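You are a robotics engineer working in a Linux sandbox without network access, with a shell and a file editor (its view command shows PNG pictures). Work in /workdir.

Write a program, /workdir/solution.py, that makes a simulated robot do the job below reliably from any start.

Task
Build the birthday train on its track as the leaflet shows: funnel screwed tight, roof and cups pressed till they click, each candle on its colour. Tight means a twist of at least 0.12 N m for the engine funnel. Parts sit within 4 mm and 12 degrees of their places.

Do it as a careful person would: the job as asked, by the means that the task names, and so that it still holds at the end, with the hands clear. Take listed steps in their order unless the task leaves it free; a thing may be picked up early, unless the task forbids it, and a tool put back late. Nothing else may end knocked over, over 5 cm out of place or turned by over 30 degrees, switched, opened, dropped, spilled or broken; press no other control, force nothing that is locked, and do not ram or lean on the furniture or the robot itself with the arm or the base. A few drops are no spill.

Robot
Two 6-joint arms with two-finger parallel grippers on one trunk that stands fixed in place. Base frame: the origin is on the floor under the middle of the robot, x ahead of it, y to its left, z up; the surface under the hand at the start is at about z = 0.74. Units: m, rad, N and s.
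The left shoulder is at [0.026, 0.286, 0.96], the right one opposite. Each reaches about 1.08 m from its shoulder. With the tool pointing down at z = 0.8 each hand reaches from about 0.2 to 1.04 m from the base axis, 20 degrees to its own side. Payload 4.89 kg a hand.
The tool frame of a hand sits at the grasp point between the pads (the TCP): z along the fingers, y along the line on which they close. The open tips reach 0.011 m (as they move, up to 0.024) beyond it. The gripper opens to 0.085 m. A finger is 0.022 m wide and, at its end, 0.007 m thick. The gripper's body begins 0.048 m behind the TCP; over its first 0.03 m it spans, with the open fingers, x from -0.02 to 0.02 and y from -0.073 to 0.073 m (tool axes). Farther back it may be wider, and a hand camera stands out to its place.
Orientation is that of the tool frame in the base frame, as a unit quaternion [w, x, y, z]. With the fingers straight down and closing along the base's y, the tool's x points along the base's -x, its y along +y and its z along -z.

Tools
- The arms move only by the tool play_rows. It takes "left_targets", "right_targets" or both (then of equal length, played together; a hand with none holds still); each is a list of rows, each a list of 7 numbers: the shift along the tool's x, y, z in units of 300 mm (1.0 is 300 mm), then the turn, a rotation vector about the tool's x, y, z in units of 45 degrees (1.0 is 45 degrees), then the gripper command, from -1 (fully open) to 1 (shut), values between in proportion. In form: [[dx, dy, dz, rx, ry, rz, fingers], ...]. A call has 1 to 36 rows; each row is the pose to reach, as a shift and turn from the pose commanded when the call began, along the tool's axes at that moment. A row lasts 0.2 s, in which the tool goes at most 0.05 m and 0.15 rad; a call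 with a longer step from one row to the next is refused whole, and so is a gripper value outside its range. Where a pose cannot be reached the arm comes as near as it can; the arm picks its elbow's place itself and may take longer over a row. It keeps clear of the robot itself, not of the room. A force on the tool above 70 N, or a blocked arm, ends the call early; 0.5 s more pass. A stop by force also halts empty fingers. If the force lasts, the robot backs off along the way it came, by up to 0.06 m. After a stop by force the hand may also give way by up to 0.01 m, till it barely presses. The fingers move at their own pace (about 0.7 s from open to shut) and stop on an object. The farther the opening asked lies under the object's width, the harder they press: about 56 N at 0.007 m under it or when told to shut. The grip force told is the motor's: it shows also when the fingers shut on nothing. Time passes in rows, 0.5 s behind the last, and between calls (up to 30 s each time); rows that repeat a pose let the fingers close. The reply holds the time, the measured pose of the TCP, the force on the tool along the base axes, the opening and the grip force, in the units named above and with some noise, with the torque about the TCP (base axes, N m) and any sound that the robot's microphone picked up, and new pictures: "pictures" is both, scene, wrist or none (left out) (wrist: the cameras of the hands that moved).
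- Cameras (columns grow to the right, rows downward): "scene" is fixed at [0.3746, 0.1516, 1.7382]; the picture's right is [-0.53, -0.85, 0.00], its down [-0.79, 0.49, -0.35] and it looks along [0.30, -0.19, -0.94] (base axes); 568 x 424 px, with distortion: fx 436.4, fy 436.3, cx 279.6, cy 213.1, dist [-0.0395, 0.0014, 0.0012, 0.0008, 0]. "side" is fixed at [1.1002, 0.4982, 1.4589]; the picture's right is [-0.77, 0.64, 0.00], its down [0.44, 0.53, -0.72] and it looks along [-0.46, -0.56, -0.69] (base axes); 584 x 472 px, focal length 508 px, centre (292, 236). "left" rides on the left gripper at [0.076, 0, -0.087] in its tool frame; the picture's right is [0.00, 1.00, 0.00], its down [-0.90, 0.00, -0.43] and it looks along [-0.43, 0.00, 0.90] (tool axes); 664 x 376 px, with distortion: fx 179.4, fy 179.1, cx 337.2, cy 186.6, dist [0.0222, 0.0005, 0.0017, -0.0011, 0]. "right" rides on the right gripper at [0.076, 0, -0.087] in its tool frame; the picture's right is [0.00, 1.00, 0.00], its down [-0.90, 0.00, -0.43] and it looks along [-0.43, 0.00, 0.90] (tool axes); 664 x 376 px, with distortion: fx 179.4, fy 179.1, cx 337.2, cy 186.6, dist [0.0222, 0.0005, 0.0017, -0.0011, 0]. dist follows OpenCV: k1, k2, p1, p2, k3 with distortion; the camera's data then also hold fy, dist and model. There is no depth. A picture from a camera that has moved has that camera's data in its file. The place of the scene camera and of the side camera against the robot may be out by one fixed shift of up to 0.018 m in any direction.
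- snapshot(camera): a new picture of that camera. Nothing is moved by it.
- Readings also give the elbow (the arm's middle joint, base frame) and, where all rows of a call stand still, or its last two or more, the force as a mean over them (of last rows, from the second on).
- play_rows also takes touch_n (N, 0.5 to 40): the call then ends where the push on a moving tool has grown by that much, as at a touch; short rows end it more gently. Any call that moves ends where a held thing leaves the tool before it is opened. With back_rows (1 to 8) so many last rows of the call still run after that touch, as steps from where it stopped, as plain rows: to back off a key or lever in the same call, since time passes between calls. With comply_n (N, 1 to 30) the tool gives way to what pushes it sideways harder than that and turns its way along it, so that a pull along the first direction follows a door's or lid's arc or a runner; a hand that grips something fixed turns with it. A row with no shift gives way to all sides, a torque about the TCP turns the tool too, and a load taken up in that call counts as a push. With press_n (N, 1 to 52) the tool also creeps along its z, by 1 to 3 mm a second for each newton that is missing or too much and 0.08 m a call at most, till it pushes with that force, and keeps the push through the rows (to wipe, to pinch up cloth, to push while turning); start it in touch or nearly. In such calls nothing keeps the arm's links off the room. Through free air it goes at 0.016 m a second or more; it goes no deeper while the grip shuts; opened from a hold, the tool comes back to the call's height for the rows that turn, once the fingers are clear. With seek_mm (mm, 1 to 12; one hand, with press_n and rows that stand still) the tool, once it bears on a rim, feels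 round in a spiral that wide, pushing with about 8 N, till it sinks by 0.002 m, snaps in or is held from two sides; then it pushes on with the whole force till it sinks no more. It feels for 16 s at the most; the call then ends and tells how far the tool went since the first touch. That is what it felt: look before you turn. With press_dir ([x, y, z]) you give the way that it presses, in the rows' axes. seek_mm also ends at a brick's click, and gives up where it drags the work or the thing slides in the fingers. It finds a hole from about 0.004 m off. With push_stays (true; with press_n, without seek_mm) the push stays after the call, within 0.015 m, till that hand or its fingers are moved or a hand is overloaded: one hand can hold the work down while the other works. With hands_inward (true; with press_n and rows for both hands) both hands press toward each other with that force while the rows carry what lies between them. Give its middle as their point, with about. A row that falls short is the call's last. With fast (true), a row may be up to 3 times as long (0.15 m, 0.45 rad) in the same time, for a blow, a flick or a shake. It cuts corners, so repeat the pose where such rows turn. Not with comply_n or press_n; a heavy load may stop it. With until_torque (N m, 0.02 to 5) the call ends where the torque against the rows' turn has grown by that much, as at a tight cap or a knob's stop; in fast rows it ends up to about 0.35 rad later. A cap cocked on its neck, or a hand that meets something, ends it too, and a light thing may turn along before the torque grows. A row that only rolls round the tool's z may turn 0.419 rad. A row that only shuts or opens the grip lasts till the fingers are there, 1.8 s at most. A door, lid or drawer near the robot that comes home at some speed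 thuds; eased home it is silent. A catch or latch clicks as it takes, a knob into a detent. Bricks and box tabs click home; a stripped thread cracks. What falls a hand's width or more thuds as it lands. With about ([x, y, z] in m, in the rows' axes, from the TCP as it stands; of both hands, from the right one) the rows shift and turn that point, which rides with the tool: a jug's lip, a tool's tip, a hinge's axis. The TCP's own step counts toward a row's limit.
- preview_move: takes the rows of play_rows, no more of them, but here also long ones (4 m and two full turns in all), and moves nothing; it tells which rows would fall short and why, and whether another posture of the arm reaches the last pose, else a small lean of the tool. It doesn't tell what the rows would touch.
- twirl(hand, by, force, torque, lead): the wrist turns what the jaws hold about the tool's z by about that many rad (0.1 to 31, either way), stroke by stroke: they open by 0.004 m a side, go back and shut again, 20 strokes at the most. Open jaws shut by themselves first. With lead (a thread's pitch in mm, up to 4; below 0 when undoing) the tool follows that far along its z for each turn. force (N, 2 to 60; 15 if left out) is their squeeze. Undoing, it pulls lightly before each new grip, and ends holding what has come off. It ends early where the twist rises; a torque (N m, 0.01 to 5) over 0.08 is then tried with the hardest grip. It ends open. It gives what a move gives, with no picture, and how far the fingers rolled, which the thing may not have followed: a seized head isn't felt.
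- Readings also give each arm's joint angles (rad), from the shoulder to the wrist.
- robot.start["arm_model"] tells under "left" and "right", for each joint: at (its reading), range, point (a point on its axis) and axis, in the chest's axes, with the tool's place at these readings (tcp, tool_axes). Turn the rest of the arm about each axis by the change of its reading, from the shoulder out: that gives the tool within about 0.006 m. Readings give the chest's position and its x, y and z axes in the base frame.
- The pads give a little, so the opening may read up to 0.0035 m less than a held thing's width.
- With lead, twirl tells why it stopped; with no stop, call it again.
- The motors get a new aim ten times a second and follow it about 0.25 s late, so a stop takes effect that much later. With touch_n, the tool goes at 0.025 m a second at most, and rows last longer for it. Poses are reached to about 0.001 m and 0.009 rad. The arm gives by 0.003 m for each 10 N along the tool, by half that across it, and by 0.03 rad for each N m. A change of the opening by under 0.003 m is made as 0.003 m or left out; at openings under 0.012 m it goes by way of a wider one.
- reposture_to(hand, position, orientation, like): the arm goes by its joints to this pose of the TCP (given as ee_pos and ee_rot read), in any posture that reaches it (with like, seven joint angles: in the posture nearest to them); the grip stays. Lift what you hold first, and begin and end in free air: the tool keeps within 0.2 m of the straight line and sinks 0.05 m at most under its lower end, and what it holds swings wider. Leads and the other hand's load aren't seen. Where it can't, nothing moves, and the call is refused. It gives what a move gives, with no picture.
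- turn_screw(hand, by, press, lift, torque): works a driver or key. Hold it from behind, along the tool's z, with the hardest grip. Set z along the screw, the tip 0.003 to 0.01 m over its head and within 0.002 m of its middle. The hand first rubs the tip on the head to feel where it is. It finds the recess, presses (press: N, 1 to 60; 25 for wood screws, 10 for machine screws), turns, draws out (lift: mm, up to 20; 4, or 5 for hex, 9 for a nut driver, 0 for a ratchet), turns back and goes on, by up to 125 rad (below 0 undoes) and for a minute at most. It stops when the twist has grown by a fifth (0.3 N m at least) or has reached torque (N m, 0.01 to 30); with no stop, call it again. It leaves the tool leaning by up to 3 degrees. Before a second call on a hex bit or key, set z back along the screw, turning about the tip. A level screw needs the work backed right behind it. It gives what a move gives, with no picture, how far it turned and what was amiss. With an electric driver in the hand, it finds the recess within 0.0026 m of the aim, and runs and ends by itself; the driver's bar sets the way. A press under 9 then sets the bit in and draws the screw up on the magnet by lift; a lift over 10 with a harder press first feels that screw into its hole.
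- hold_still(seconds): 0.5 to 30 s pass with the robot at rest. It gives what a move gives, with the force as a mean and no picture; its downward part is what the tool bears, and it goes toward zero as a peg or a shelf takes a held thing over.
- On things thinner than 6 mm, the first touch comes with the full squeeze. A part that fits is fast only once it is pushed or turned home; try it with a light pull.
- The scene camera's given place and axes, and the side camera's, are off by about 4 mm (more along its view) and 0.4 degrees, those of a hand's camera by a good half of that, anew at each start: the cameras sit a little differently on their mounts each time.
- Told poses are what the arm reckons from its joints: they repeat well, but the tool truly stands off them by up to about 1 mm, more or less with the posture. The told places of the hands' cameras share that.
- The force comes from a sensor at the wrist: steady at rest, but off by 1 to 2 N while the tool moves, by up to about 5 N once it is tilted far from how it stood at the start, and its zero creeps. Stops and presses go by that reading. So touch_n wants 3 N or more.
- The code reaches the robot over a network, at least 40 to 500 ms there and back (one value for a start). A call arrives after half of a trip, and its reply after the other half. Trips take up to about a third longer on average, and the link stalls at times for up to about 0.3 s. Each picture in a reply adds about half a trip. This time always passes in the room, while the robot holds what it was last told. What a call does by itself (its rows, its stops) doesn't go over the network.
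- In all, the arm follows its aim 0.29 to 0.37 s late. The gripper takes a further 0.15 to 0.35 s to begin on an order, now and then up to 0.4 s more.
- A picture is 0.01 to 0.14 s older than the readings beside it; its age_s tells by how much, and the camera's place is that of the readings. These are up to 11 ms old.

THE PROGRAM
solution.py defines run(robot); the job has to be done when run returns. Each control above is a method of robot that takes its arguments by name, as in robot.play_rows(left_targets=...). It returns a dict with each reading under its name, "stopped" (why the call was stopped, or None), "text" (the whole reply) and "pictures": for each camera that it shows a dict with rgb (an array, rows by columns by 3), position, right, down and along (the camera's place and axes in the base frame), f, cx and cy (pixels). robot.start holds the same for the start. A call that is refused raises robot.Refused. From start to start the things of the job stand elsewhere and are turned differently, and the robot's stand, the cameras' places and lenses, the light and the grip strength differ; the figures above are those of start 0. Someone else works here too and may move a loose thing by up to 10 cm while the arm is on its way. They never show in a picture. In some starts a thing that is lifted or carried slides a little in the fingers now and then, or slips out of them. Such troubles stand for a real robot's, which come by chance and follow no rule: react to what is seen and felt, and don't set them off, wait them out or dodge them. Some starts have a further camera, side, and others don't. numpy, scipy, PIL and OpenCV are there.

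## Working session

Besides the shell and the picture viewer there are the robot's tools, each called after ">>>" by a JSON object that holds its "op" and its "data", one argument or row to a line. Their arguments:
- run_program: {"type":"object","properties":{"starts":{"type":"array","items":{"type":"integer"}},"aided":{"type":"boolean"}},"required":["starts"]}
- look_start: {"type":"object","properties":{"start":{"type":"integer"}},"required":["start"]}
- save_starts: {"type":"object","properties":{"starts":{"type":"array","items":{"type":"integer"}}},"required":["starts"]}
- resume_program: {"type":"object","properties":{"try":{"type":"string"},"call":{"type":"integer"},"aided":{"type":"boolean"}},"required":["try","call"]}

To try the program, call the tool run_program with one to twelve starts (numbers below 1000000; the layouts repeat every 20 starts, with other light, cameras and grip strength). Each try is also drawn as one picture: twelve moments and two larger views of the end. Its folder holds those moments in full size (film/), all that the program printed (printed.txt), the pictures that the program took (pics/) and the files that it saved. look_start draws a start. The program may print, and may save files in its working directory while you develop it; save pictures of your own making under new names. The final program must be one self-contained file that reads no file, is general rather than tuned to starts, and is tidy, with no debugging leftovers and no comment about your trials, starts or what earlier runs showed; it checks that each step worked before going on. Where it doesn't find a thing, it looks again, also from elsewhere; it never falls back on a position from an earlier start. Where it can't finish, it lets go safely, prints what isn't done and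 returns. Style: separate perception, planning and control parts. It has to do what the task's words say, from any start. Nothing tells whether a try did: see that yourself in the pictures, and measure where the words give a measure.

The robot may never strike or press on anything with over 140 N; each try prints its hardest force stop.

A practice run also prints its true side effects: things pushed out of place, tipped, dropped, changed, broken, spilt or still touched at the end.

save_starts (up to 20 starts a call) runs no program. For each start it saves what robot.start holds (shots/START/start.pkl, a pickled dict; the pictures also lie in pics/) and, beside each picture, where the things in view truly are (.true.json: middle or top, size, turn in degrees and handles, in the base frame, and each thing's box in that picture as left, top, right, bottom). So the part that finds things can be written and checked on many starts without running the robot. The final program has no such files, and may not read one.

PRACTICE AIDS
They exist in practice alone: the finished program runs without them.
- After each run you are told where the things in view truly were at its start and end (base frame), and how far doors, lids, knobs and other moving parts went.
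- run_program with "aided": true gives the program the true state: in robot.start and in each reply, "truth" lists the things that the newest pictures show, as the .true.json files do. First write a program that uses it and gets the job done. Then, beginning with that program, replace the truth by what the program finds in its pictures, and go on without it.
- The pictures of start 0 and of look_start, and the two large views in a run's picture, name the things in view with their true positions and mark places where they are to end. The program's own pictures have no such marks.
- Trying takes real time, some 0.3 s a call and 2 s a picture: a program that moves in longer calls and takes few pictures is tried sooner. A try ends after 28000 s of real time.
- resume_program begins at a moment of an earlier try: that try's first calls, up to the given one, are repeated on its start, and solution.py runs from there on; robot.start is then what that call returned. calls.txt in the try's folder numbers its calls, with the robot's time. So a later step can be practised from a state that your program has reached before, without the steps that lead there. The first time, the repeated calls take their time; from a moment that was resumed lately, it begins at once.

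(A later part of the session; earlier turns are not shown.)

```bash
cd /workdir && ls && ls src dev runs && wc -l src/*.py dev/*.py
```

```text
dev
old
pics
runs
shots
solution.py
src
start0
view
dev:
base0.py
build.py
bundle.py
e1.py
e2.py
e3.py
e4.py
e5.py
fit1.pkl
fit1.py
fit2.pkl
fit2.py
fit3.py
fit4.py
geo.py
l1.py
lib.py
lib2.py
logger.py
mont.py
pshapes.py
resume.py
show.py
t1.py
t2.py
t3.py
truth.py
up.py
verbose.py
world0.pkl
world1.pkl
world2.pkl
world3.pkl
world4.pkl
world5.pkl
world6.pkl
world7.pkl
world8.pkl
world9.pkl

runs:
002_start0
003_start0
004_start1
005_start1
006_start0
006_start1
006_start2
006_start3
006_start4
006_start5
006_start6
006_start7
006_start8
006_start9
007_start1
008_start1
009_start1
009_start2

src:
a_geometry.py
b1_gripper.py
b_shapes.py
c_vision.py
d_fitting.py
e_world.py
f_planning.py
g_control.py
h_job.py
   261 src/a_geometry.py
    32 src/b1_gripper.py
   170 src/b_shapes.py
   201 src/c_vision.py
   187 src/d_fitting.py
   199 src/e_world.py
   300 src/f_planning.py
   147 src/g_control.py
   273 src/h_job.py
    50 dev/base0.py
     9 dev/build.py
    69 dev/bundle.py
    19 dev/e1.py
    30 dev/e2.py
    59 dev/e3.py
    31 dev/e4.py
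    10 dev/e5.py
    17 dev/fit1.py
    28 dev/fit2.py
    22 dev/fit3.py
    20 dev/fit4.py
    35 dev/geo.py
     7 dev/l1.py
    19 dev/lib.py
    27 dev/lib2.py
    70 dev/logger.py
    11 dev/mont.py
    74 dev/pshapes.py
    11 dev/resume.py
    13 dev/show.py
    16 dev/t1.py
    17 dev/t2.py
    37 dev/t3.py
    15 dev/truth.py
     6 dev/up.py
     1 dev/verbose.py
  2493 total
```

```bash
cd /workdir && cat src/a_geometry.py src/b1_gripper.py src/b_shapes.py
```

```text
"""Build the birthday train on its track, in the order of the leaflet.

The file has four layers:
  shapes      solid models of the kit and the gripper, made of convex pieces
  perception  finds these models in the pictures and measures their poses
  planning    arm kinematics, collision tests and the choice of grasps
  control     motions, insertions and the checks after each step

Lengths are in metres and poses are 4x4 matrices, except in the shape
definitions, which are in millimetres.
"""
import functools
import itertools
from dataclasses import dataclass, field

import cv2
import numpy as np
from scipy.linalg import block_diag
from scipy.ndimage import distance_transform_edt
from scipy.spatial import ConvexHull
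from scipy.spatial.transform import Rotation

MM = 0.001
DEG = np.pi / 180
UP = np.array([0.0, 0.0, 1.0])
TABLE_Z = 0.74


# =============================================================================
# Rigid motions
# =============================================================================

def pose(position=(0, 0, 0), rotation=None):
    T = np.eye(4)
    T[:3, 3] = position
    if rotation is not None:
        T[:3, :3] = rotation
    return T


def turn(rotvec):
    return cv2.Rodrigues(np.asarray(rotvec, float))[0]


def turn_z(angle):
    return turn([0.0, 0.0, angle])


def rotvec_of(R):
    return Rotation.from_matrix(R[:3, :3]).as_rotvec()


def inverse(T):
    return pose(-T[:3, :3].T @ T[:3, 3], T[:3, :3].T)


def apply(T, points):
    return np.asarray(points, float) @ T[:3, :3].T + T[:3, 3]


def shifted(T, shift):
    return pose(T[:3, 3] + shift, T[:3, :3])


def raised(T, height):
    return shifted(T, height * UP)


def unit(v):
    return v / (np.linalg.norm(v, axis=-1, keepdims=True) + 1e-12)


def heading(T):
    return np.arctan2(T[1, 0], T[0, 0])


def wrap(angle, period=2 * np.pi):
    return (angle + period / 2) % period - period / 2


def angle_between(a, b):
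    return np.arccos(np.clip(unit(a) @ unit(b), -1, 1))


def turn_onto(a, b):
    """The shortest rotation that takes direction a to direction b."""
    axis = np.cross(a, b)
    return turn((unit(axis) if np.linalg.norm(axis) > 1e-9 else np.array([1.0, 0, 0])) * angle_between(a, b))


def nudged(T, delta, about):
    """A pose after a small shift (delta[:3]) and a turn (delta[3:]) about a point."""
    R = turn(delta[3:])
    return pose(about + R @ (T[:3, 3] - about) + delta[:3], R @ T[:3, :3])


# =============================================================================
# Shapes
# =============================================================================

HOLE = "hole"


class Piece:
    """A convex solid through a stack of rings (mm); of material HOLE, it is cut out."""

    def __init__(self, rings, material, smooth=False):
        self.rings = rings = np.asarray(rings, float) * MM
        self.material = material
        m, n, _ = rings.shape
        ahead = np.roll(rings, -1, 1)
        caps = np.cross(rings, ahead).sum(1)[[0, -1]]
        sides = np.cross(ahead[1:] - rings[:-1], rings[1:] - ahead[:-1]).reshape(-1, 3)
        on_face = np.vstack([rings[0, 0], rings[-1, 0], rings[:-1].reshape(-1, 3)])
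        normals = np.vstack([caps, sides])
        normals /= np.linalg.norm(normals, axis=1, keepdims=True)
        normals *= np.sign(((on_face - rings.mean((0, 1))) * normals).sum(1))[:, None]
        self.normals, self.offsets = normals, (normals * on_face).sum(1)
        face = 2 + np.arange((m - 1) * n).reshape(m - 1, n)
        below = np.vstack([np.zeros(n, int), face]).ravel()
        above = np.vstack([face, np.ones(n, int)]).ravel()
        self.starts = np.vstack([rings.reshape(-1, 3), rings[:-1].reshape(-1, 3)])
        self.ends = np.vstack([ahead.reshape(-1, 3), rings[1:].reshape(-1, 3)])
        self.left = normals[np.concatenate([below, np.roll(face, 1, 1).ravel()])]
        self.right = normals[np.concatenate([above, face.ravel()])]
        self.sharp = (self.left * self.right).sum(1) < np.cos(25 * DEG)
        if smooth:
            self.sharp[m * n:] = False


def ring(outline, level, axis="z"):
    """A flat outline at `level` along an axis; it lies in the two other axes, in their order."""
    return np.insert(np.asarray(outline, float), "xyz".index(axis), level, axis=1)


def prism(outline, low, high, material, axis="z", smooth=False):
    return Piece([ring(outline, low, axis), ring(outline, high, axis)], material, smooth)


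def rectangle(x0, x1, y0, y1):
    return [(x0, y0), (x1, y0), (x1, y1), (x0, y1)]


def box(x0, x1, y0, y1, z0, z1, material):
    return prism(rectangle(x0, x1, y0, y1), z0, z1, material)


def arc(centre, radius, first, last, count):
    angles = np.linspace(first, last, count) * DEG
    return np.asarray(centre) + radius * np.stack([np.cos(angles), np.sin(angles)], 1)


def lathe(profile, material, centre=(0, 0), axis="z", sides=24):
    """A round piece from its (radius, level) profile."""
    grow = 1 + (np.pi / sides) ** 2 / 3
    return Piece([ring(arc(centre, r * grow, 0, 360, sides + 1)[:-1], z, axis) for r, z in profile],
                 material, True)


def square_post(profile, material, x=0.0):
    """A square piece from its (half width, level) profile."""
    return Piece([ring(rectangle(x - h, x + h, -h, h), z) for h, z in profile], material)


def rounded_rectangle(x0, x1, y0, y1, r):
    return np.vstack([arc((x1 - r, y1 - r), r, 0, 90, 3), arc((x0 + r, y1 - r), r, 90, 180, 3),
                      arc((x0 + r, y0 + r), r, 180, 270, 3), arc((x1 - r, y0 + r), r, 270, 360, 3)])


class Solid:
    """A union of convex pieces less its holes."""

    def __init__(self, pieces):
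        self.pieces = pieces = sorted(pieces, key=lambda p: p.material == HOLE)
        self.count = sum(p.material != HOLE for p in pieces)
        self.materials = np.array([p.material for p in pieces])
        for name in ("normals", "offsets", "starts", "ends", "left", "right", "sharp"):
            setattr(self, name, np.concatenate([getattr(p, name) for p in pieces]))
        sizes = [len(p.offsets) for p in pieces]
        self.first_face = np.cumsum([0] + sizes[:-1])
        self.piece_of_face = np.repeat(np.arange(len(pieces)), sizes)
        self.edge_of_hole = np.repeat(self.materials == HOLE, [len(p.starts) for p in pieces])
        self.vertices = np.vstack([p.rings.reshape(-1, 3) for p in pieces[:self.count]])
        self.low, self.high = self.vertices.min(0), self.vertices.max(0)
        self.centre = (self.low + self.high) / 2
        self.radius = np.linalg.norm(self.vertices - self.centre, axis=1).max()

    def outline(self):
        """Points along all edges, a few millimetres apart."""
        points = np.vstack([np.linspace(a, b, 2 + min(int(np.linalg.norm(b - a) / (4 * MM)), 24))
                            for a, b in zip(self.starts[~self.edge_of_hole], self.ends[~self.edge_of_hole])])
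        return points[np.unique(np.round(points / (2 * MM)), axis=0, return_index=True)[1]]

    def cast(self, origin, rays):
        """Distance, material and normal where unit rays from one origin first hit."""
        depth = np.full(len(rays), np.inf)
        material = np.full(len(rays), "", "U8")
        normal = np.zeros((len(rays), 3))
        to_centre = self.centre - origin
        near = np.flatnonzero(to_centre @ to_centre - (rays @ to_centre) ** 2 < self.radius ** 2)
        if not len(near):
            return depth, material, normal
        slope = (rays[near] @ self.normals.T).astype(np.float32)
        slope[np.abs(slope) < 1e-9] = 1e-9
        reach = (self.offsets - self.normals @ origin).astype(np.float32) / slope
        entering = np.where(slope < 0, reach, np.float32(-9))
        enter = np.maximum.reduceat(entering, self.first_face, 1)
        leave = np.minimum.reduceat(np.where(slope > 0, reach, np.float32(9)), self.first_face, 1)
        start = enter[:, :self.count]
        inside = np.zeros(start.shape, bool)
        for _, k in itertools.product(range(2), range(self.count, len(self.pieces))):
            cut = (enter[:, k, None] < start + 0.02 * MM) & (start < leave[:, k, None])
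            start = np.where(cut, leave[:, k, None], start)
            inside |= cut
        start = np.where((start < leave[:, :self.count] - 0.03 * MM) & (start > 0), start, np.inf)
        piece = start.argmin(1)
        rows = np.arange(len(near))
        face = np.where(self.piece_of_face == piece[:, None], entering, -99).argmax(1)
        depth[near] = start[rows, piece]
        material[near] = np.where(inside[rows, piece], HOLE, self.materials[piece])
        material[np.isinf(depth)] = ""
        normal[near] = self.normals[face]
        return depth, material, normal

    def distance(self, points):
        """A lower bound of each point's distance from the solid, holes taken as filled."""
        planes = points @ self.normals.T - self.offsets
        return np.maximum.reduceat(planes, self.first_face, 1)[:, :self.count].min(1)

    def is_near(self, points, margin):
        points = points[((points > self.low - margin) & (points < self.high + margin)).all(1)]
        return len(points) > 0 and self.distance(points).min() < margin

    def resting_on(self, down):
        """The pose in which the solid lies on a level with its side in direction `down`."""
        planes = ConvexHull(self.vertices).equations
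        plane = planes[np.argmax(planes[:, :3] @ down / -(planes[:, :3] @ self.centre + planes[:, 3]))]
        return pose(-plane[3] * UP, turn_onto(plane[:3], -UP))


def lowest(solid, T):
    return (solid.vertices @ T[2, :3]).min() + T[2, 3]


def highest(solid, T):
    return (solid.vertices @ T[2, :3]).max() + T[2, 3]


def touches(solid, T, others, margin):
    """Whether a solid comes within a margin of any of some (solid, pose) pairs."""
    back = inverse(T)
    for other, other_pose in others:
        relative = back @ other_pose
        middle = apply(relative, other.centre)
        if np.linalg.norm(middle - np.clip(middle, solid.low, solid.high)) > other.radius + margin:
            continue
        if (solid.is_near(apply(relative, other.outline), margin)
                or other.is_near(apply(inverse(relative), solid.outline), margin)):
            return True
    return False


def tip_of(gap):
    """How far the fingertips reach beyond the TCP at an opening."""
    return np.sqrt(0.0575 ** 2 - (gap / 2 - 0.0057) ** 2) - 0.033


def finger_pieces(gap_mm, grow):
    g, tip = gap_mm / 2, tip_of(gap_mm * MM) / MM
    pieces = [box(-20 - grow, 20 + grow, -74, 74, -100, -48 + grow, "black")]
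    for s in (-1, 1):
        inner = s * (g - grow / 3)
        pieces += [
            box(-11 - grow, 11 + grow, inner, s * (g + 7 + grow), tip - 38, tip + grow, "black"),
            box(-8 - grow, 8 + grow, s * (g + 5), s * (g + 14 + grow), tip - 38, tip - 5 + grow, "black"),
            prism([(inner, tip - 37 + grow), (s * (g + 31 + grow), tip - 42 + grow),
                   (s * (72 + grow), -60), (s * min(g - grow, 5), -60)], -19 - grow, 19 + grow, "black", "x")]
    return pieces


@functools.lru_cache(None)
def finger_shapes(gap_mm, grow=3):
    """What the fingers hide from the hand's own camera, in the tool frame."""
    return Solid(finger_pieces(gap_mm, grow))


@functools.lru_cache(None)
def hand_shape(gap_mm):
    """The whole hand with its camera and wrist, in the tool frame."""
    return Solid(finger_pieces(gap_mm, 0) + [
        lathe([(42, -215), (42, -98)], "black", sides=8), lathe([(60, -300), (60, -200)], "black", sides=8),
        box(-57, -20, -17, 17, -122, -84, "black"), box(20, 97, -28, 28, -120, -80, "black")])


# Every part has its origin at the bottom, with x toward the rear of the train.

def running_gear(half_length, axles, colour):
    """Wheels, the eye in front and the pin behind."""
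    end = half_length + 12
    tongue = np.vstack([arc((-end, 0), 7.4, 90, 270, 9), [(-half_length, -7.4), (-half_length, 7.4)]])
    pieces = [prism(tongue, 15.3, 20.7, "wood", smooth=True),
              lathe([(3.9, 15.3), (3.9, 20.7)], HOLE, (-end, 0), sides=16),
              box(half_length, end + 6.9, -6.8, 6.8, 8, 13.5, "wood"),
              lathe([(3, 13.5), (3, 25.4), (1.7, 26.9)], "wood", (end, 0), sides=12)]
    for x, s in itertools.product(axles, (-1, 1)):
        rim = [(9.7, s * 18.9), (10.4, s * 19.7), (10.4, s * 22.7), (9.7, s * 23.5)]
        pieces += [lathe(rim, colour, (x, 10.5), "y", 16),
                   lathe([(3, s * 17), (3, s * 24.5)], "wood", (x, 10.5), "y", 8)]
    return pieces


def wagon_pieces(colour):
    return [box(-28, 28, -17, 17, 8, 28, colour),
            lathe([(9.2, 17), (9.2, 28)], HOLE)] + running_gear(28, (-16, 16), "white")


def chassis_pieces():
    return [box(-49.7, 49.7, -16.7, 16.7, 8.8, 21.7, "black"),
            square_post([(5.1, 21.7), (5.1, 49.6), (3.6, 51.6)], "wood", -22),
            lathe([(3, 51.6), (3, 61.4)], "steel", (-22, 0), sides=12),
            square_post([(5.1, 21.7), (5.1, 59.3), (3.6, 61.3)], "wood", 32),
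            lathe([(3, 61.3), (3, 67), (2.2, 68)], "wood", (32, 0), sides=12),
            ] + running_gear(50, (-34, 0, 34), "red")


def boiler_pieces():
    barrel = np.vstack([arc((0, 15.15), 16.45, -67, 67, 9), arc((0, 15.15), 16.45, 113, 247, 9)])
    return [prism(barrel, -27.7, 34.7, "red", "x", True),
            square_post([(5.3, 0), (5.3, 30.3)], HOLE),
            lathe([(5.45, 30.3), (5.45, 34.8), (2.45, 37.8)], "brass", (24, 0), sides=16),
            lathe([(7.8, -29.8), (7.8, -27.7)], "brass", (0, 15.15), "x", 16)]


def cab_pieces():
    window = rounded_rectangle(-8.1, 8.1, 18.4, 34.8, 2.5)
    return [prism(rounded_rectangle(-16.9, 16.9, -16.9, 16.9, 1.5), 0, 40.1, "blue", smooth=True),
            square_post([(5.35, 0), (5.35, 40.1)], HOLE),
            ] + [prism(window, s * 16, s * 17, "cream", axis, True) for axis in "xy" for s in (-1, 1)]


def roof_pieces():
    return [prism(rounded_rectangle(-21, 21, -21, 21, 1.5), 0, 8, "red", smooth=True),
            square_post([(20.5, 8), (13.5, 15)], "red")]


def funnel_pieces():
    return [lathe([(8.85, 0), (8.85, 12.4)], "black"),
            lathe([(8.85, 12.4), (12.7, 21.5), (12.7, 29.25)], "black")]


def cup_pieces():
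    return [lathe([(7.75, 0), (8.75, 1), (8.75, 10.8)], "brass"),
            lathe([(13.3, 10.8), (13.3, 18.65)], "brass"),
            lathe([(6.5, 3), (6.5, 18.65)], HOLE)]


def candle_pieces(colour):
    return [lathe([(5.1, 0), (5.9, 0.8), (5.9, 63.6), (1.5, 70)], colour, sides=16)]


def sun_pieces():
    middle = (0, 66.3)
    tips, dips = arc(middle, 25.6, 90, 450, 11), arc(middle, 18.8, 72, 432, 11)
    outlines = [rectangle(-9.85, 9.85, 0, 60)] + [[middle, dips[k], tips[k], dips[k + 1]] for k in range(10)]
    return [prism(outline, -3.8, 3.8, "orange", "y") for outline in outlines]


def number_pieces():
    outlines = [rectangle(-9.65, 9.65, 0, 30), rectangle(-0.9, 9.65, 30, 92), rectangle(-28.85, 18.6, 44.55, 54),
                [(-28.85, 54), (-18.1, 54), (-0.9, 79.8), (-0.9, 92), (-4, 92)]]
    return [prism(outline, -3.7, 3.7, "green", "y") for outline in outlines]


TRACK_SLOTS = [(112, 54.9, 8), (300.5, 54.9, 8)]
CANDLE_HOLES = [(x, 0, 5) for x in (-63, -21, 21, 63)]
FIGURE_HOLES = [(x, 0, 5) for x in (-35, 35)]


def track_pieces():
    """The origin is under the buffer's pin."""
    strips = [(-37.45, -24.6, "wood"), (-24.6, -17.1, "groove"), (-17.1, 17.1, "wood"),
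              (17.1, 24.6, "groove"), (24.6, 69.8, "wood")]
    return [box(-14, 462, y0, y1, 0, 13.95, material) for y0, y1, material in strips] + [
        box(-14, 462, 39.8, 69.8, 13.95, 25, "maple"),
        box(-11.6, 6.5, -9.75, 9.75, 13.95, 25, "red"),
        lathe([(3, 25), (3, 36.6), (1.7, 38.1)], "wood", sides=12),
    ] + [box(x - 10.3, x + 10.3, y - 4.3, y + 4.3, z, 25, HOLE) for x, y, z in TRACK_SLOTS]


def candle_rack_pieces():
    return [prism(rounded_rectangle(-84.6, 84.6, -21.9, 21.9, 3), 0, 23, "wood", smooth=True)] + [
        lathe([(6.85, z), (6.85, 23)], HOLE, (x, y), sides=16) for x, y, z in CANDLE_HOLES]


def figure_rack_pieces():
    return [prism(rounded_rectangle(-64.8, 64.8, -17.9, 17.9, 3), 0, 23.2, "wood", smooth=True)] + [
        box(x - 11, x + 11, -4.5, 4.5, z, 23.2, HOLE) for x, _, z in FIGURE_HOLES]


LEAFLET_LEAN = turn([-30.4 * DEG, 0, 0])
LEAFLET_WAGONS = [(321, 41), (347, 41), (373, 41), (399, 41)]
LEAFLET_FIGURES = [(143, 68), (199, 62)]


def on_leaflet(outline, behind=0.0):
    return ring(outline, behind, "y") @ LEAFLET_LEAN.T


def print_pieces():
    """The two large pictures of the finished train, by which the leaflet is found."""
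    outlines = rectangle(263.3, 418.5, 28.9, 64.6), [(99, 42), (243, 22), (251, 45), (108, 64)]
    return [Piece([on_leaflet(outline, -0.2), on_leaflet(outline)], "print") for outline in outlines]


def leaflet_pieces():
    """The sheet and the room that its stand takes behind it."""
    sheet = rectangle(-4, 438, 0, 313)
    return [Piece([on_leaflet(sheet), on_leaflet(sheet, 15)], "paper"),
            prism([(3, 0), (190, 0), (110, 182)], 0, 434, "paper", "x")]


@dataclass(frozen=True)
class Grip:
    """The pads close along `axis` on a point of a part; their tips pass it by `depth` (mm)."""
    point: tuple
    axis: str
    width: float
    depth: float
    penalty: float = 0.0


class Kind:
    """What all things of one sort share; `turns` is the order of their symmetry about z."""

    def __init__(self, pieces, colour, turns=1, grips=(), falls=(), coupling=0):
        self.coupling = coupling * MM
        self.solid, self.colour, self.turns, self.grips = Solid(pieces), colour, turns, grips
        self.symmetries = [pose(rotation=turn_z(2 * np.pi * k / turns)) for k in range(turns)]
        self.rests = [np.eye(4)] + [self.solid.resting_on(down) for down in falls]


ROUND = 24
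SIDES, ENDS, TOP = [(0, 1, 0), (0, -1, 0)], [(1, 0, 0), (-1, 0, 0)], [(0, 0, 1)]
WAGON_COLOURS = ("pink", "teal", "yellow", "purple")

TRACK = Kind(track_pieces(), "wood")
LEAFLET = Kind(leaflet_pieces(), "paper")
LEAFLET_PRINTS = Solid(print_pieces())
CANDLE_RACK = Kind(candle_rack_pieces(), "wood", 2)
FIGURE_RACK = Kind(figure_rack_pieces(), "wood", 2)
CHASSIS = Kind(chassis_pieces(), "black", 1, [Grip((0, 0, 15), "y", 47, 5)], SIDES, 62)
BOILER = Kind(boiler_pieces(), "red", 1, [Grip((3, 0, 15), "y", 33, 7)], SIDES + ENDS + TOP)
CAB = Kind(cab_pieces(), "blue", 4, [Grip((0, 0, 28), "y", 34, 9)], ENDS[:1] + TOP)
ROOF = Kind(roof_pieces(), "red", 4, [Grip((0, 0, 5), "y", 42, 2.5), Grip((0, 0, 5), "y", 42, 0.8, 1)], TOP)
FUNNEL = Kind(funnel_pieces(), "black", ROUND, [Grip((0, 0, 25), "y", 25.6, 6)], ENDS[:1] + TOP)
CUP = Kind(cup_pieces(), "brass", ROUND, [Grip((0, 0, 15), "y", 27, 2)], ENDS[:1] + TOP)
SUN = Kind(sun_pieces(), "orange", 2, [Grip((0, 0, 70), "y", 8, 8), Grip((0, 0, 66), "x", 48.7, 11, 1.5)], SIDES[:1])
NUMBER = Kind(number_pieces(), "green", 1, [Grip((2, 0, 74), "y", 8, 8), Grip((-5.1, 0, 49), "x", 47.5, 7, 2.5)], SIDES)
WAGONS = {colour: Kind(wagon_pieces(colour), colour, 1, [Grip((0, 0, 15), "y", 47, 5)], SIDES + TOP, 40)
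          for colour in WAGON_COLOURS}
CANDLES = {colour: Kind(candle_pieces(colour), colour, ROUND, [Grip((0, 0, 52), "y", 12, 8)], ENDS[:1])
           for colour in WAGON_COLOURS}
```

```bash
cd /workdir && cat src/c_vision.py src/d_fitting.py
```

```text
# =============================================================================
# Perception: pictures, colours and model fitting
# =============================================================================

# Hue (degrees) with its tolerance, then the ranges of saturation and of brightness;
# colours are taken relative to the grey table top.
COLOURS = {
    "red": (356, 10, 0.50, 1.00, 0.25, 1.70),
    "pink": (328, 12, 0.28, 0.70, 0.55, 1.90),
    "purple": (268, 14, 0.35, 0.85, 0.35, 1.60),
    "blue": (212, 10, 0.45, 1.00, 0.25, 1.50),
    "teal": (177, 10, 0.45, 1.00, 0.25, 1.40),
    "green": (132, 14, 0.40, 1.00, 0.25, 1.30),
    "yellow": (46, 5, 0.65, 1.00, 0.50, 1.90),
    "brass": (43, 8, 0.58, 1.00, 0.25, 1.80),
    "orange": (25, 5, 0.72, 1.00, 0.45, 1.90),
    "wood": (34, 6, 0.36, 0.72, 0.35, 1.70),
    "groove": (34, 7, 0.36, 0.80, 0.15, 1.30),
    "maple": (40, 7, 0.25, 0.62, 0.40, 1.70),
    "paper": (0, 180, 0.00, 0.18, 0.65, 2.20),
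    "print": (0, 180, 0.33, 1.00, 0.10, 1.60),
    "cream": (50, 25, 0.08, 0.35, 0.60, 1.90),
    "white": (0, 180, 0.00, 0.22, 0.70, 2.20),
    "steel": (0, 180, 0.00, 0.30, 0.40, 1.70),
    "black": (0, 180, 0.00, 0.30, 0.00, 0.50),
    "table": (0, 180, 0.00, 0.14, 0.55, 1.30),
    HOLE: (0, 180, 0.00, 1.00, 0.00, 0.50),
}
PALE = ("paper", "cream", "white", "steel", HOLE)
TABLE_AREA = (0.25, -0.70), (1.20, 0.60)
EDGE_NOISE = 1.0


def to_hsv(rgb):
    hsv = cv2.cvtColor(np.ascontiguousarray(rgb, np.float32).reshape(-1, 1, 3), cv2.COLOR_RGB2HSV)
    return hsv.reshape(rgb.shape)


def likeness(hsv, limits):
    """How well colours fit rows of COLOURS, from 0 to 1."""
    hue, tolerance, s0, s1, v0, v1 = np.moveaxis(np.asarray(limits, np.float32), -1, 0)
    h, s, v = np.moveaxis(hsv, -1, 0)
    chroma = s * v
    miss = (np.maximum(np.abs(wrap(h - hue, 360)) - tolerance, 0) / (3 + 1 / (chroma + 0.05))) ** 2
    miss += (np.maximum(np.maximum(s0 - s, s - s1), 0) / (0.05 + 0.02 / (v + 0.05))) ** 2
    miss += (np.maximum(np.maximum(v0 - v, v - v1), 0) / 0.07) ** 2
    return np.exp(-miss / 2)


def limits_of(materials):
    names, index = np.unique(materials, return_inverse=True)
    return np.array([COLOURS[name or "table"] for name in names], np.float32)[index]


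class View:
    """A picture with its camera; `blockers` are (solid, pose) pairs that ride in front of it."""

    def __init__(self, picture, camera, blockers=()):
        self.camera, self.blockers = camera, list(blockers)
        self.focal = np.array([picture["f"], picture.get("fy", picture["f"])], float)
        self.middle = np.array([picture["cx"], picture["cy"]], float)
        self.dist = np.array(picture.get("dist", np.zeros(5)), float)
        rgb = np.asarray(picture["rgb"], np.float32)
        self.size = np.array(rgb.shape[1::-1])
        self.rgb = rgb / self.table_colour(rgb)
        self.maps = {}

    def table_colour(self, rgb):
        """The commonest light grey among the pixels that look at the table top."""
        pixels = np.mgrid[0:self.size[0]:6, 0:self.size[1]:6].reshape(2, -1).T
        colours = cv2.blur(rgb, (5, 5))[pixels[:, 1], pixels[:, 0]]
        rays = self.rays(pixels)
        spots = self.on_level(pixels, TABLE_Z)
        grey = (np.ptp(colours, axis=1) < 0.25 * colours.max(1)) & (colours.max(1) > 60)
        on_table = grey & (rays[:, 2] < -0.6) & (np.abs(spots[:, :2] - (0.7, 0)) < 0.5).all(1)
        return np.median(colours[on_table if on_table.sum() > 50 else grey | ~grey.any()], axis=0)

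    def project(self, points):
        local = apply(inverse(self.camera), points)
        xy = np.clip(local[..., :2] / np.maximum(local[..., 2:], 1e-4), -3, 3)
        x, y = xy[..., 0], xy[..., 1]
        k1, k2, p1, p2, k3 = self.dist
        r2 = x * x + y * y
        radial = 1 + r2 * (k1 + r2 * (k2 + r2 * k3))
        bent = np.stack([x * radial + 2 * p1 * x * y + p2 * (r2 + 2 * x * x),
                         y * radial + p1 * (r2 + 2 * y * y) + 2 * p2 * x * y], -1)
        return bent * self.focal + self.middle

    def rays(self, pixels):
        flat = (np.asarray(pixels, float).reshape(-1, 1, 2) - self.middle) / self.focal
        xy = cv2.undistortPoints(flat, np.eye(3), self.dist).reshape(-1, 2)
        return unit(np.column_stack([xy, np.ones(len(xy))])) @ self.camera[:3, :3].T

    def on_level(self, pixels, z):
        rays = self.rays(pixels)
        return self.camera[:3, 3] + rays * ((z - self.camera[2, 3]) / np.minimum(rays[:, 2:], -1e-3))

    def contains(self, pixels, margin=3):
        return ((pixels > margin) & (pixels < self.size - 1 - margin)).all(-1)

    def sample(self, image, pixels):
        grid = pixels.reshape(len(pixels), -1, 2).astype(np.float32)
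        values = cv2.remap(image, grid, None, cv2.INTER_LINEAR, borderMode=cv2.BORDER_REPLICATE)
        return values.reshape(pixels.shape[:-1] + image.shape[2:])

    def colour_map(self, material):
        if "hsv" not in self.maps:
            self.maps["hsv"] = to_hsv(cv2.GaussianBlur(self.rgb, (0, 0), 0.7))
        if material not in self.maps:
            self.maps[material] = likeness(self.maps["hsv"], COLOURS[material]).astype(np.float32)
        return self.maps[material]

    def cast(self, solid, T, rays):
        return solid.cast(apply(inverse(T), self.camera[:3, 3]), rays @ T[:3, :3])

    def first_hit(self, things, rays):
        """Distance and material of the nearest of several (solid, pose) pairs along each ray."""
        depth, material = np.full(len(rays), np.inf), np.full(len(rays), "", "U8")
        for solid, T in things:
            d, m, _ = self.cast(solid, T, rays)
            material = np.where(d < depth, m, material)
            depth = np.minimum(depth, d)
        return depth, material


@dataclass
class Edges:
    """Points on the edges of a solid that a view should show, with the materials on both sides."""
    points: np.ndarray
    across: np.ndarray
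    sides: np.ndarray


def visible_edges(view, solid, T, others=(), focus=None, most=300, clear=1.8):
    eye = apply(inverse(T), view.camera[:3, 3])
    facing = [((eye - solid.starts) * n).sum(1) > 0 for n in (solid.left, solid.right)]
    index = np.flatnonzero((facing[0] != facing[1]) | (solid.sharp & (facing[0] | solid.edge_of_hole)))
    a, b = solid.starts[index], solid.ends[index]
    length = np.linalg.norm(view.project(apply(T, a)) - view.project(apply(T, b)), axis=1)
    length = np.minimum(length, 60 + np.minimum(length, 600) / 4)
    marks = np.arange(0.5, length.sum(), max(1.5, length.sum() / (3 * most)))
    ends = np.cumsum(length)
    k = np.searchsorted(ends, marks)
    share = 1 - (ends[k] - marks) / length[k]
    points = a[k] + share[:, None] * (b - a)[k]
    pixels = view.project(apply(T, points))
    along = unit(view.project(apply(T, points + 0.1 * MM * unit(b - a)[k])) - pixels)
    across = along[:, ::-1] * (1, -1)
    wanted = focus is None or np.linalg.norm(apply(T, points) - focus, axis=1) < 0.11
    keep = np.flatnonzero(view.contains(pixels, 6) & wanted & ((apply(T, points) - view.camera[:3, 3]) @ view.camera[:3, 2] > 0.05))
    if not len(keep):
        return Edges(points[keep], across[keep], np.zeros((0, 2), "U8"))
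    steps = np.array([-clear, -0.3, 0.3, clear])
    rays = view.rays(pixels[keep, None] + steps[:, None] * across[keep, None])
    depth, material, normal = view.cast(solid, T, rays)
    other_depth, other_material = view.first_hit(list(others) + view.blockers, rays)
    distance = np.linalg.norm(points[keep] - eye, axis=1)[:, None]
    hidden = (other_depth.reshape(-1, 4) < distance - 1.5 * MM).any(1)
    behind = other_depth < depth - 1.5 * MM
    material = np.where(behind, other_material, material).reshape(-1, 4)
    normal = np.where(behind[:, None], 0, normal).reshape(-1, 4, 3)
    in_front = (depth.reshape(-1, 4)[:, 1:3] > 0.99 * distance).any(1)
    agree = (normal[:, :-1] * normal[:, 1:]).sum(2)
    crease = (agree[:, 1] < 0.85) & (agree[:, [0, 2]] > 0.9).all(1) & (material[:, 1] != HOLE)
    clean = (material[:, 0] == material[:, 1]) & (material[:, 2] == material[:, 3])
    good = in_front & ~hidden & clean & ((material[:, 1] != material[:, 2]) | crease)
    keep = keep[good]
    return Edges(points[keep], across[keep], material[good, 1:3])


def find_edges(view, edges, T, span):
    """Where the picture shows each edge point, searched across it, and the weight of that find."""
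    pixels = view.project(apply(T, edges.points))
    steps = np.arange(-span - 2, span + 2.01, 0.5)
    line = pixels[:, None] + steps[:, None] * edges.across[:, None]
    along = edges.across[:, None, ::-1] * (0.8, -0.8)
    profile = sum(view.sample(view.rgb, line + k * along) for k in (-1, 0, 1)) / 3
    profile = cv2.GaussianBlur(profile, (5, 1), 1.0)
    contrast = np.linalg.norm(profile[:, 5:-3] - profile[:, 3:-5], axis=2)
    hsv = to_hsv(profile)
    beside = hsv[:, :-8], hsv[:, 8:]
    limits = [limits_of(edges.sides[:, k])[:, None] for k in (0, 1)]
    score = contrast * np.exp(-(steps[4:-4] / span) ** 2)
    for k in (0, 1):
        fits = likeness(beside[k], limits[k])
        unknown = (edges.sides[:, k] == "")[:, None]
        score *= 0.02 + np.where(unknown, np.maximum(fits, 1 - likeness(beside[k], limits[1 - k])), fits)
        shaded = np.isin(edges.sides[:, k], (HOLE, "groove"))[:, None]
        score *= ~shaded | (beside[k][..., 2] < beside[1 - k][..., 2])
    peak = (contrast[:, 1:-1] >= contrast[:, :-2]) & (contrast[:, 1:-1] > contrast[:, 2:])
    score = score[:, 1:-1] * peak
    best = score.argmax(1)
    rows = np.arange(len(best))
    before, top, after = (contrast[rows, best + k] for k in range(3))
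    offset = steps[5:-5][best] + 0.25 * np.clip((after - before) / (2 * top - before - after + 1e-9), -1, 1)
    strength = score[rows, best] * np.exp((offset / span) ** 2)
    weight = strength ** 2 / (strength ** 2 + 0.1 ** 2)
    weight *= np.where(edges.sides[:, 0] == edges.sides[:, 1], 0.4, 1.0)
    return pixels + offset[:, None] * edges.across, weight


def edge_equations(view, edges, T, about, span):
    """How far the found edges lie off the model's, with the rates for the thing and for the camera."""
    found, weight = find_edges(view, edges, T, span)
    points = apply(T, edges.points)
    pixels = view.project(points[:, None] + np.vstack([np.zeros(3), 0.01 * MM * np.eye(3)]))
    miss = ((found - pixels[:, 0]) * edges.across).sum(1)
    rate = ((pixels[:, 1:] - pixels[:, :1]) * edges.across[:, None]).sum(2) / (0.01 * MM)
    by_thing = np.hstack([rate, np.cross(points - about, rate)])
    by_camera = -np.hstack([rate, np.cross(points - view.camera[:3, 3], rate)]) @ np.kron(np.eye(2), view.camera[:3, :3])
    return miss, weight / (1 + (4 * miss / span) ** 2) ** 2, by_thing, by_camera


@dataclass
class Body:
    """Solids that move as one, each with its pose in the body, and how well the pose is known."""
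    members: list
    pose: np.ndarray
    spread: np.ndarray
    axes: np.ndarray = field(default_factory=lambda: np.eye(3))
    focus: np.ndarray = None
    match: float = 0.0

    def placed(self):
        return [(solid, self.pose @ T) for solid, T in self.members]


def spread(shift_mm, height_mm, tilt_deg, yaw_deg):
    return np.array([shift_mm * MM] * 2 + [height_mm * MM] + [tilt_deg * DEG] * 2 + [yaw_deg * DEG])


def fit_bodies(views, bodies, others, spans=(6, 4, 3, 2.5), camera_spread=None):
    """Move the bodies until their edges meet those in the views; may also find the camera's error."""
    priors = [np.kron(np.eye(2), b.axes) @ np.diag(b.spread ** -2.0) @ np.kron(np.eye(2), b.axes.T) for b in bodies]
    priors.append(np.diag((np.full(6, 1e-9) if camera_spread is None else camera_spread) ** -2.0))
    prior, state = block_diag(*priors), np.zeros(6 * len(priors))
    first_poses, first_cameras = [b.pose for b in bodies], [v.camera for v in views]
    pivots = [apply(b.pose, b.members[0][0].centre) if b.focus is None else b.focus for b in bodies]
    for span in spans:
        sightings = list(body_edges(views, bodies, others))
        for _ in range(2):
            normal, slope = prior.copy(), -prior @ state
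            hits = np.zeros((len(bodies), len(views), 2))
            for b, v, T, edges in sightings:
                miss, weight, by_thing, by_camera = edge_equations(views[v], edges, bodies[b].pose @ T, pivots[b], span)
                index = np.r_[6 * b:6 * b + 6, -6:0]
                rates = np.hstack([by_thing, by_camera])
                normal[np.ix_(index, index)] += rates.T @ (rates * weight[:, None]) / EDGE_NOISE ** 2
                slope[index] += rates.T @ (weight * miss) / EDGE_NOISE ** 2
                outline = edges.sides[:, 0] != edges.sides[:, 1]
                hits[b, v] += (outline & (weight > 0.04) & (np.abs(miss) < 0.9)).sum(), outline.sum()
            state = state + np.linalg.solve(normal, slope)
            for b, body in enumerate(bodies):
                body.pose = nudged(first_poses[b], state[6 * b:6 * b + 6], pivots[b])
                seen = hits[b][hits[b, :, 1] > 0.2 * hits[b, :, 1].max()]
                body.match = (seen[:, 0] / (seen[:, 1] + 5)).min() if len(seen) else 0.0
            error = pose(state[-6:-3], turn(state[-3:]))
            for view, camera in zip(views, first_cameras):
                view.camera = camera @ error
    return error


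def body_edges(views, bodies, others):
    placed = [member for body in bodies for member in body.placed()]
    count = itertools.count()
    for b, body in enumerate(bodies):
        for solid, T in body.members:
            k = next(count)
            for v, view in enumerate(views):
                edges = visible_edges(view, solid, body.pose @ T, placed[:k] + placed[k + 1:] + list(others), body.focus)
                if len(edges.points) > 3:
                    yield b, v, T, edges


class Pattern:
    """Points that a view shows of a solid, and points just round it, to be scored at nearby poses.

    With `alone`, points count only where no other thing could account for the colour.
    """

    def __init__(self, view, solid, T, others=(), cells=26, alone=False):
        self.view, self.pose, self.centre = view, T, apply(T, solid.centre)
        self.groups, self.visible, self.area = [], 0.0, 0.0
        corners = view.project(apply(T, solid.vertices))
        low, high = corners.min(0), corners.max(0)
        if (high < 0).any() or (low > view.size).any() or (high - low > 2 * view.size.max()).any():
            return
        step = max(np.sqrt(np.prod(high - low)) / cells, 0.9)
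        rim = max(2, round(2.5 / step))
        grid = np.stack(np.meshgrid(*(np.arange(a - rim * step, b + (rim + 1) * step, step) for a, b in zip(low, high))), -1)
        pixels = grid.reshape(-1, 2)
        rays = view.rays(pixels)
        depth, material, _ = view.cast(solid, T, rays)
        inside = np.isfinite(depth)
        if not inside.any():
            return
        other_depth, _ = view.first_hit(list(others) + view.blockers, rays)
        shown = inside & view.contains(pixels) & (np.isinf(other_depth) if alone else other_depth > depth - 2 * MM)
        self.visible, self.area = shown.sum() / inside.sum(), shown.sum() * step ** 2
        gap, nearest = distance_transform_edt(~inside.reshape(grid.shape[:2]), return_indices=True)
        nearest, gap = np.ravel_multi_index(nearest, grid.shape[:2]).ravel(), gap.ravel()
        around = (gap > 1.2 / step) & (gap <= rim) & np.isinf(other_depth) & view.contains(pixels) & shown[nearest]
        points = view.camera[:3, 3] + rays * depth[nearest, None]
        for name in np.unique(material[shown]):
            self.groups.append((name, points[shown & (material == name)],
                                points[around & (material[nearest] == name) & (name not in PALE)]))

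    def scores(self, moves):
        """The score, up to 1, after each of some (shift, turn) moves."""
        total, weights, spill, around = np.zeros(len(moves)), 1e-9, np.zeros(len(moves)), 5
        turns = Rotation.from_rotvec(moves[:, 3:]).as_matrix()
        for name, inner, outer in self.groups:
            points = (np.vstack([inner, outer]) - self.centre) @ turns.transpose(0, 2, 1) + self.centre + moves[:, None, :3]
            fits = self.view.sample(self.view.colour_map(name), self.view.project(points))
            weight = len(inner) ** 0.5 * (0.4 if name in PALE else 1)
            total, weights = total + weight * fits[:, :len(inner)].mean(1), weights + weight
            spill, around = spill + fits[:, len(inner):].sum(1), around + len(outer)
        return total / weights - 0.7 * spill / around

    def score(self):
        return self.scores(np.zeros((1, 6)))[0]

    def climb(self, steps, rounds):
        """The best (score, view, pose) found by trying all sums of the given steps, ever finer."""
        trials = np.array(list(itertools.product((0, -1, 1), repeat=len(steps)))) @ steps
        move, best = np.zeros(6), 0.0
        for _ in range(rounds):
            scores = self.scores(move + trials)
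            k = scores.argmax()
            move, best = move + trials[k], scores[k]
            if k == 0:
                trials = trials / 2
        return best, self.view, nudged(self.pose, move, self.centre)


def sliding_steps(shift, angle):
    return np.array([[shift, 0, 0, 0, 0, 0], [0, shift, 0, 0, 0, 0], [0, 0, 0, 0, 0, angle]])


def best_match(solid, guesses, others):
    """The best (score, view, pose) of a solid on the table, from rough (view, pose) guesses."""
    steps = sliding_steps(min(solid.radius / 4, 0.02), 8 * DEG)
    found = [(0.0, view, T) for view, T in guesses]
    for keep, rounds, scale, cells in ((len(found), 3, 1, 18), (10, 8, 0.6, 26), (4, 8, 0.25, 34)):
        free = (Pattern(view, solid, T, others, cells, alone=True) for _, view, T in found
                if rounds == 3 or not touches(solid, raised(T, 1 * MM), others, -5 * MM))
        found = [p.climb(scale * steps, rounds) for p in itertools.islice(free, keep) if p.visible > 0.5]
        found.sort(key=lambda match: -match[0])
    return found[0] if found else (0.0, None, None)


def blobs(view, kind, others):
    """Spots on the table where an unexplained patch of a kind's colour is about as large as it."""
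    mask = (view.colour_map(kind.colour) > 0.45).astype(np.uint8)
    mask = cv2.morphologyEx(mask, cv2.MORPH_CLOSE, np.ones((3, 3), np.uint8))
    rows, columns = np.nonzero(mask[::2, ::2])
    if not len(rows):
        return []
    pixels = 2 * np.column_stack([columns, rows])
    level = TABLE_Z + (kind.solid.high - kind.solid.low).min() / 2
    free = on_table(view.on_level(pixels, level))
    if free.any():
        free[free] = np.isinf(view.first_hit(list(others) + view.blockers, view.rays(pixels[free]))[0])
    mask = np.zeros_like(mask[::2, ::2])
    mask[rows[free], columns[free]] = 1
    _, _, stats, centres = cv2.connectedComponentsWithStats(mask)
    spots = []
    for area, centre in zip(4 * stats[1:, cv2.CC_STAT_AREA], 2 * centres[1:]):
        spot = view.on_level(centre[None], level)[0]
        sight = spot - view.camera[:3, 3]
        scale = view.focal[0] / (sight @ view.camera[:3, 2])
        if 0.08 < area / (np.median(kind.solid.high - kind.solid.low) * 2 * kind.solid.radius * scale ** 2) < 3:
            spots.append(spot)
    return spots


def on_table(points):
    return ((points[..., :2] > TABLE_AREA[0]) & (points[..., :2] < TABLE_AREA[1])).all(-1)


def poses_at(kind, rest, spot):
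    """A kind in one of its resting poses with its middle over a spot, at all headings."""
    turns = kind.turns if abs(rest[2, 2]) > 0.99 else 1
    for yaw in np.arange(0, 360 / turns, 22.5) * DEG:
        T = pose((0, 0, TABLE_Z), turn_z(yaw)) @ rest
        yield shifted(T, (spot - apply(T, kind.solid.centre)) * (1, 1, 0))
```

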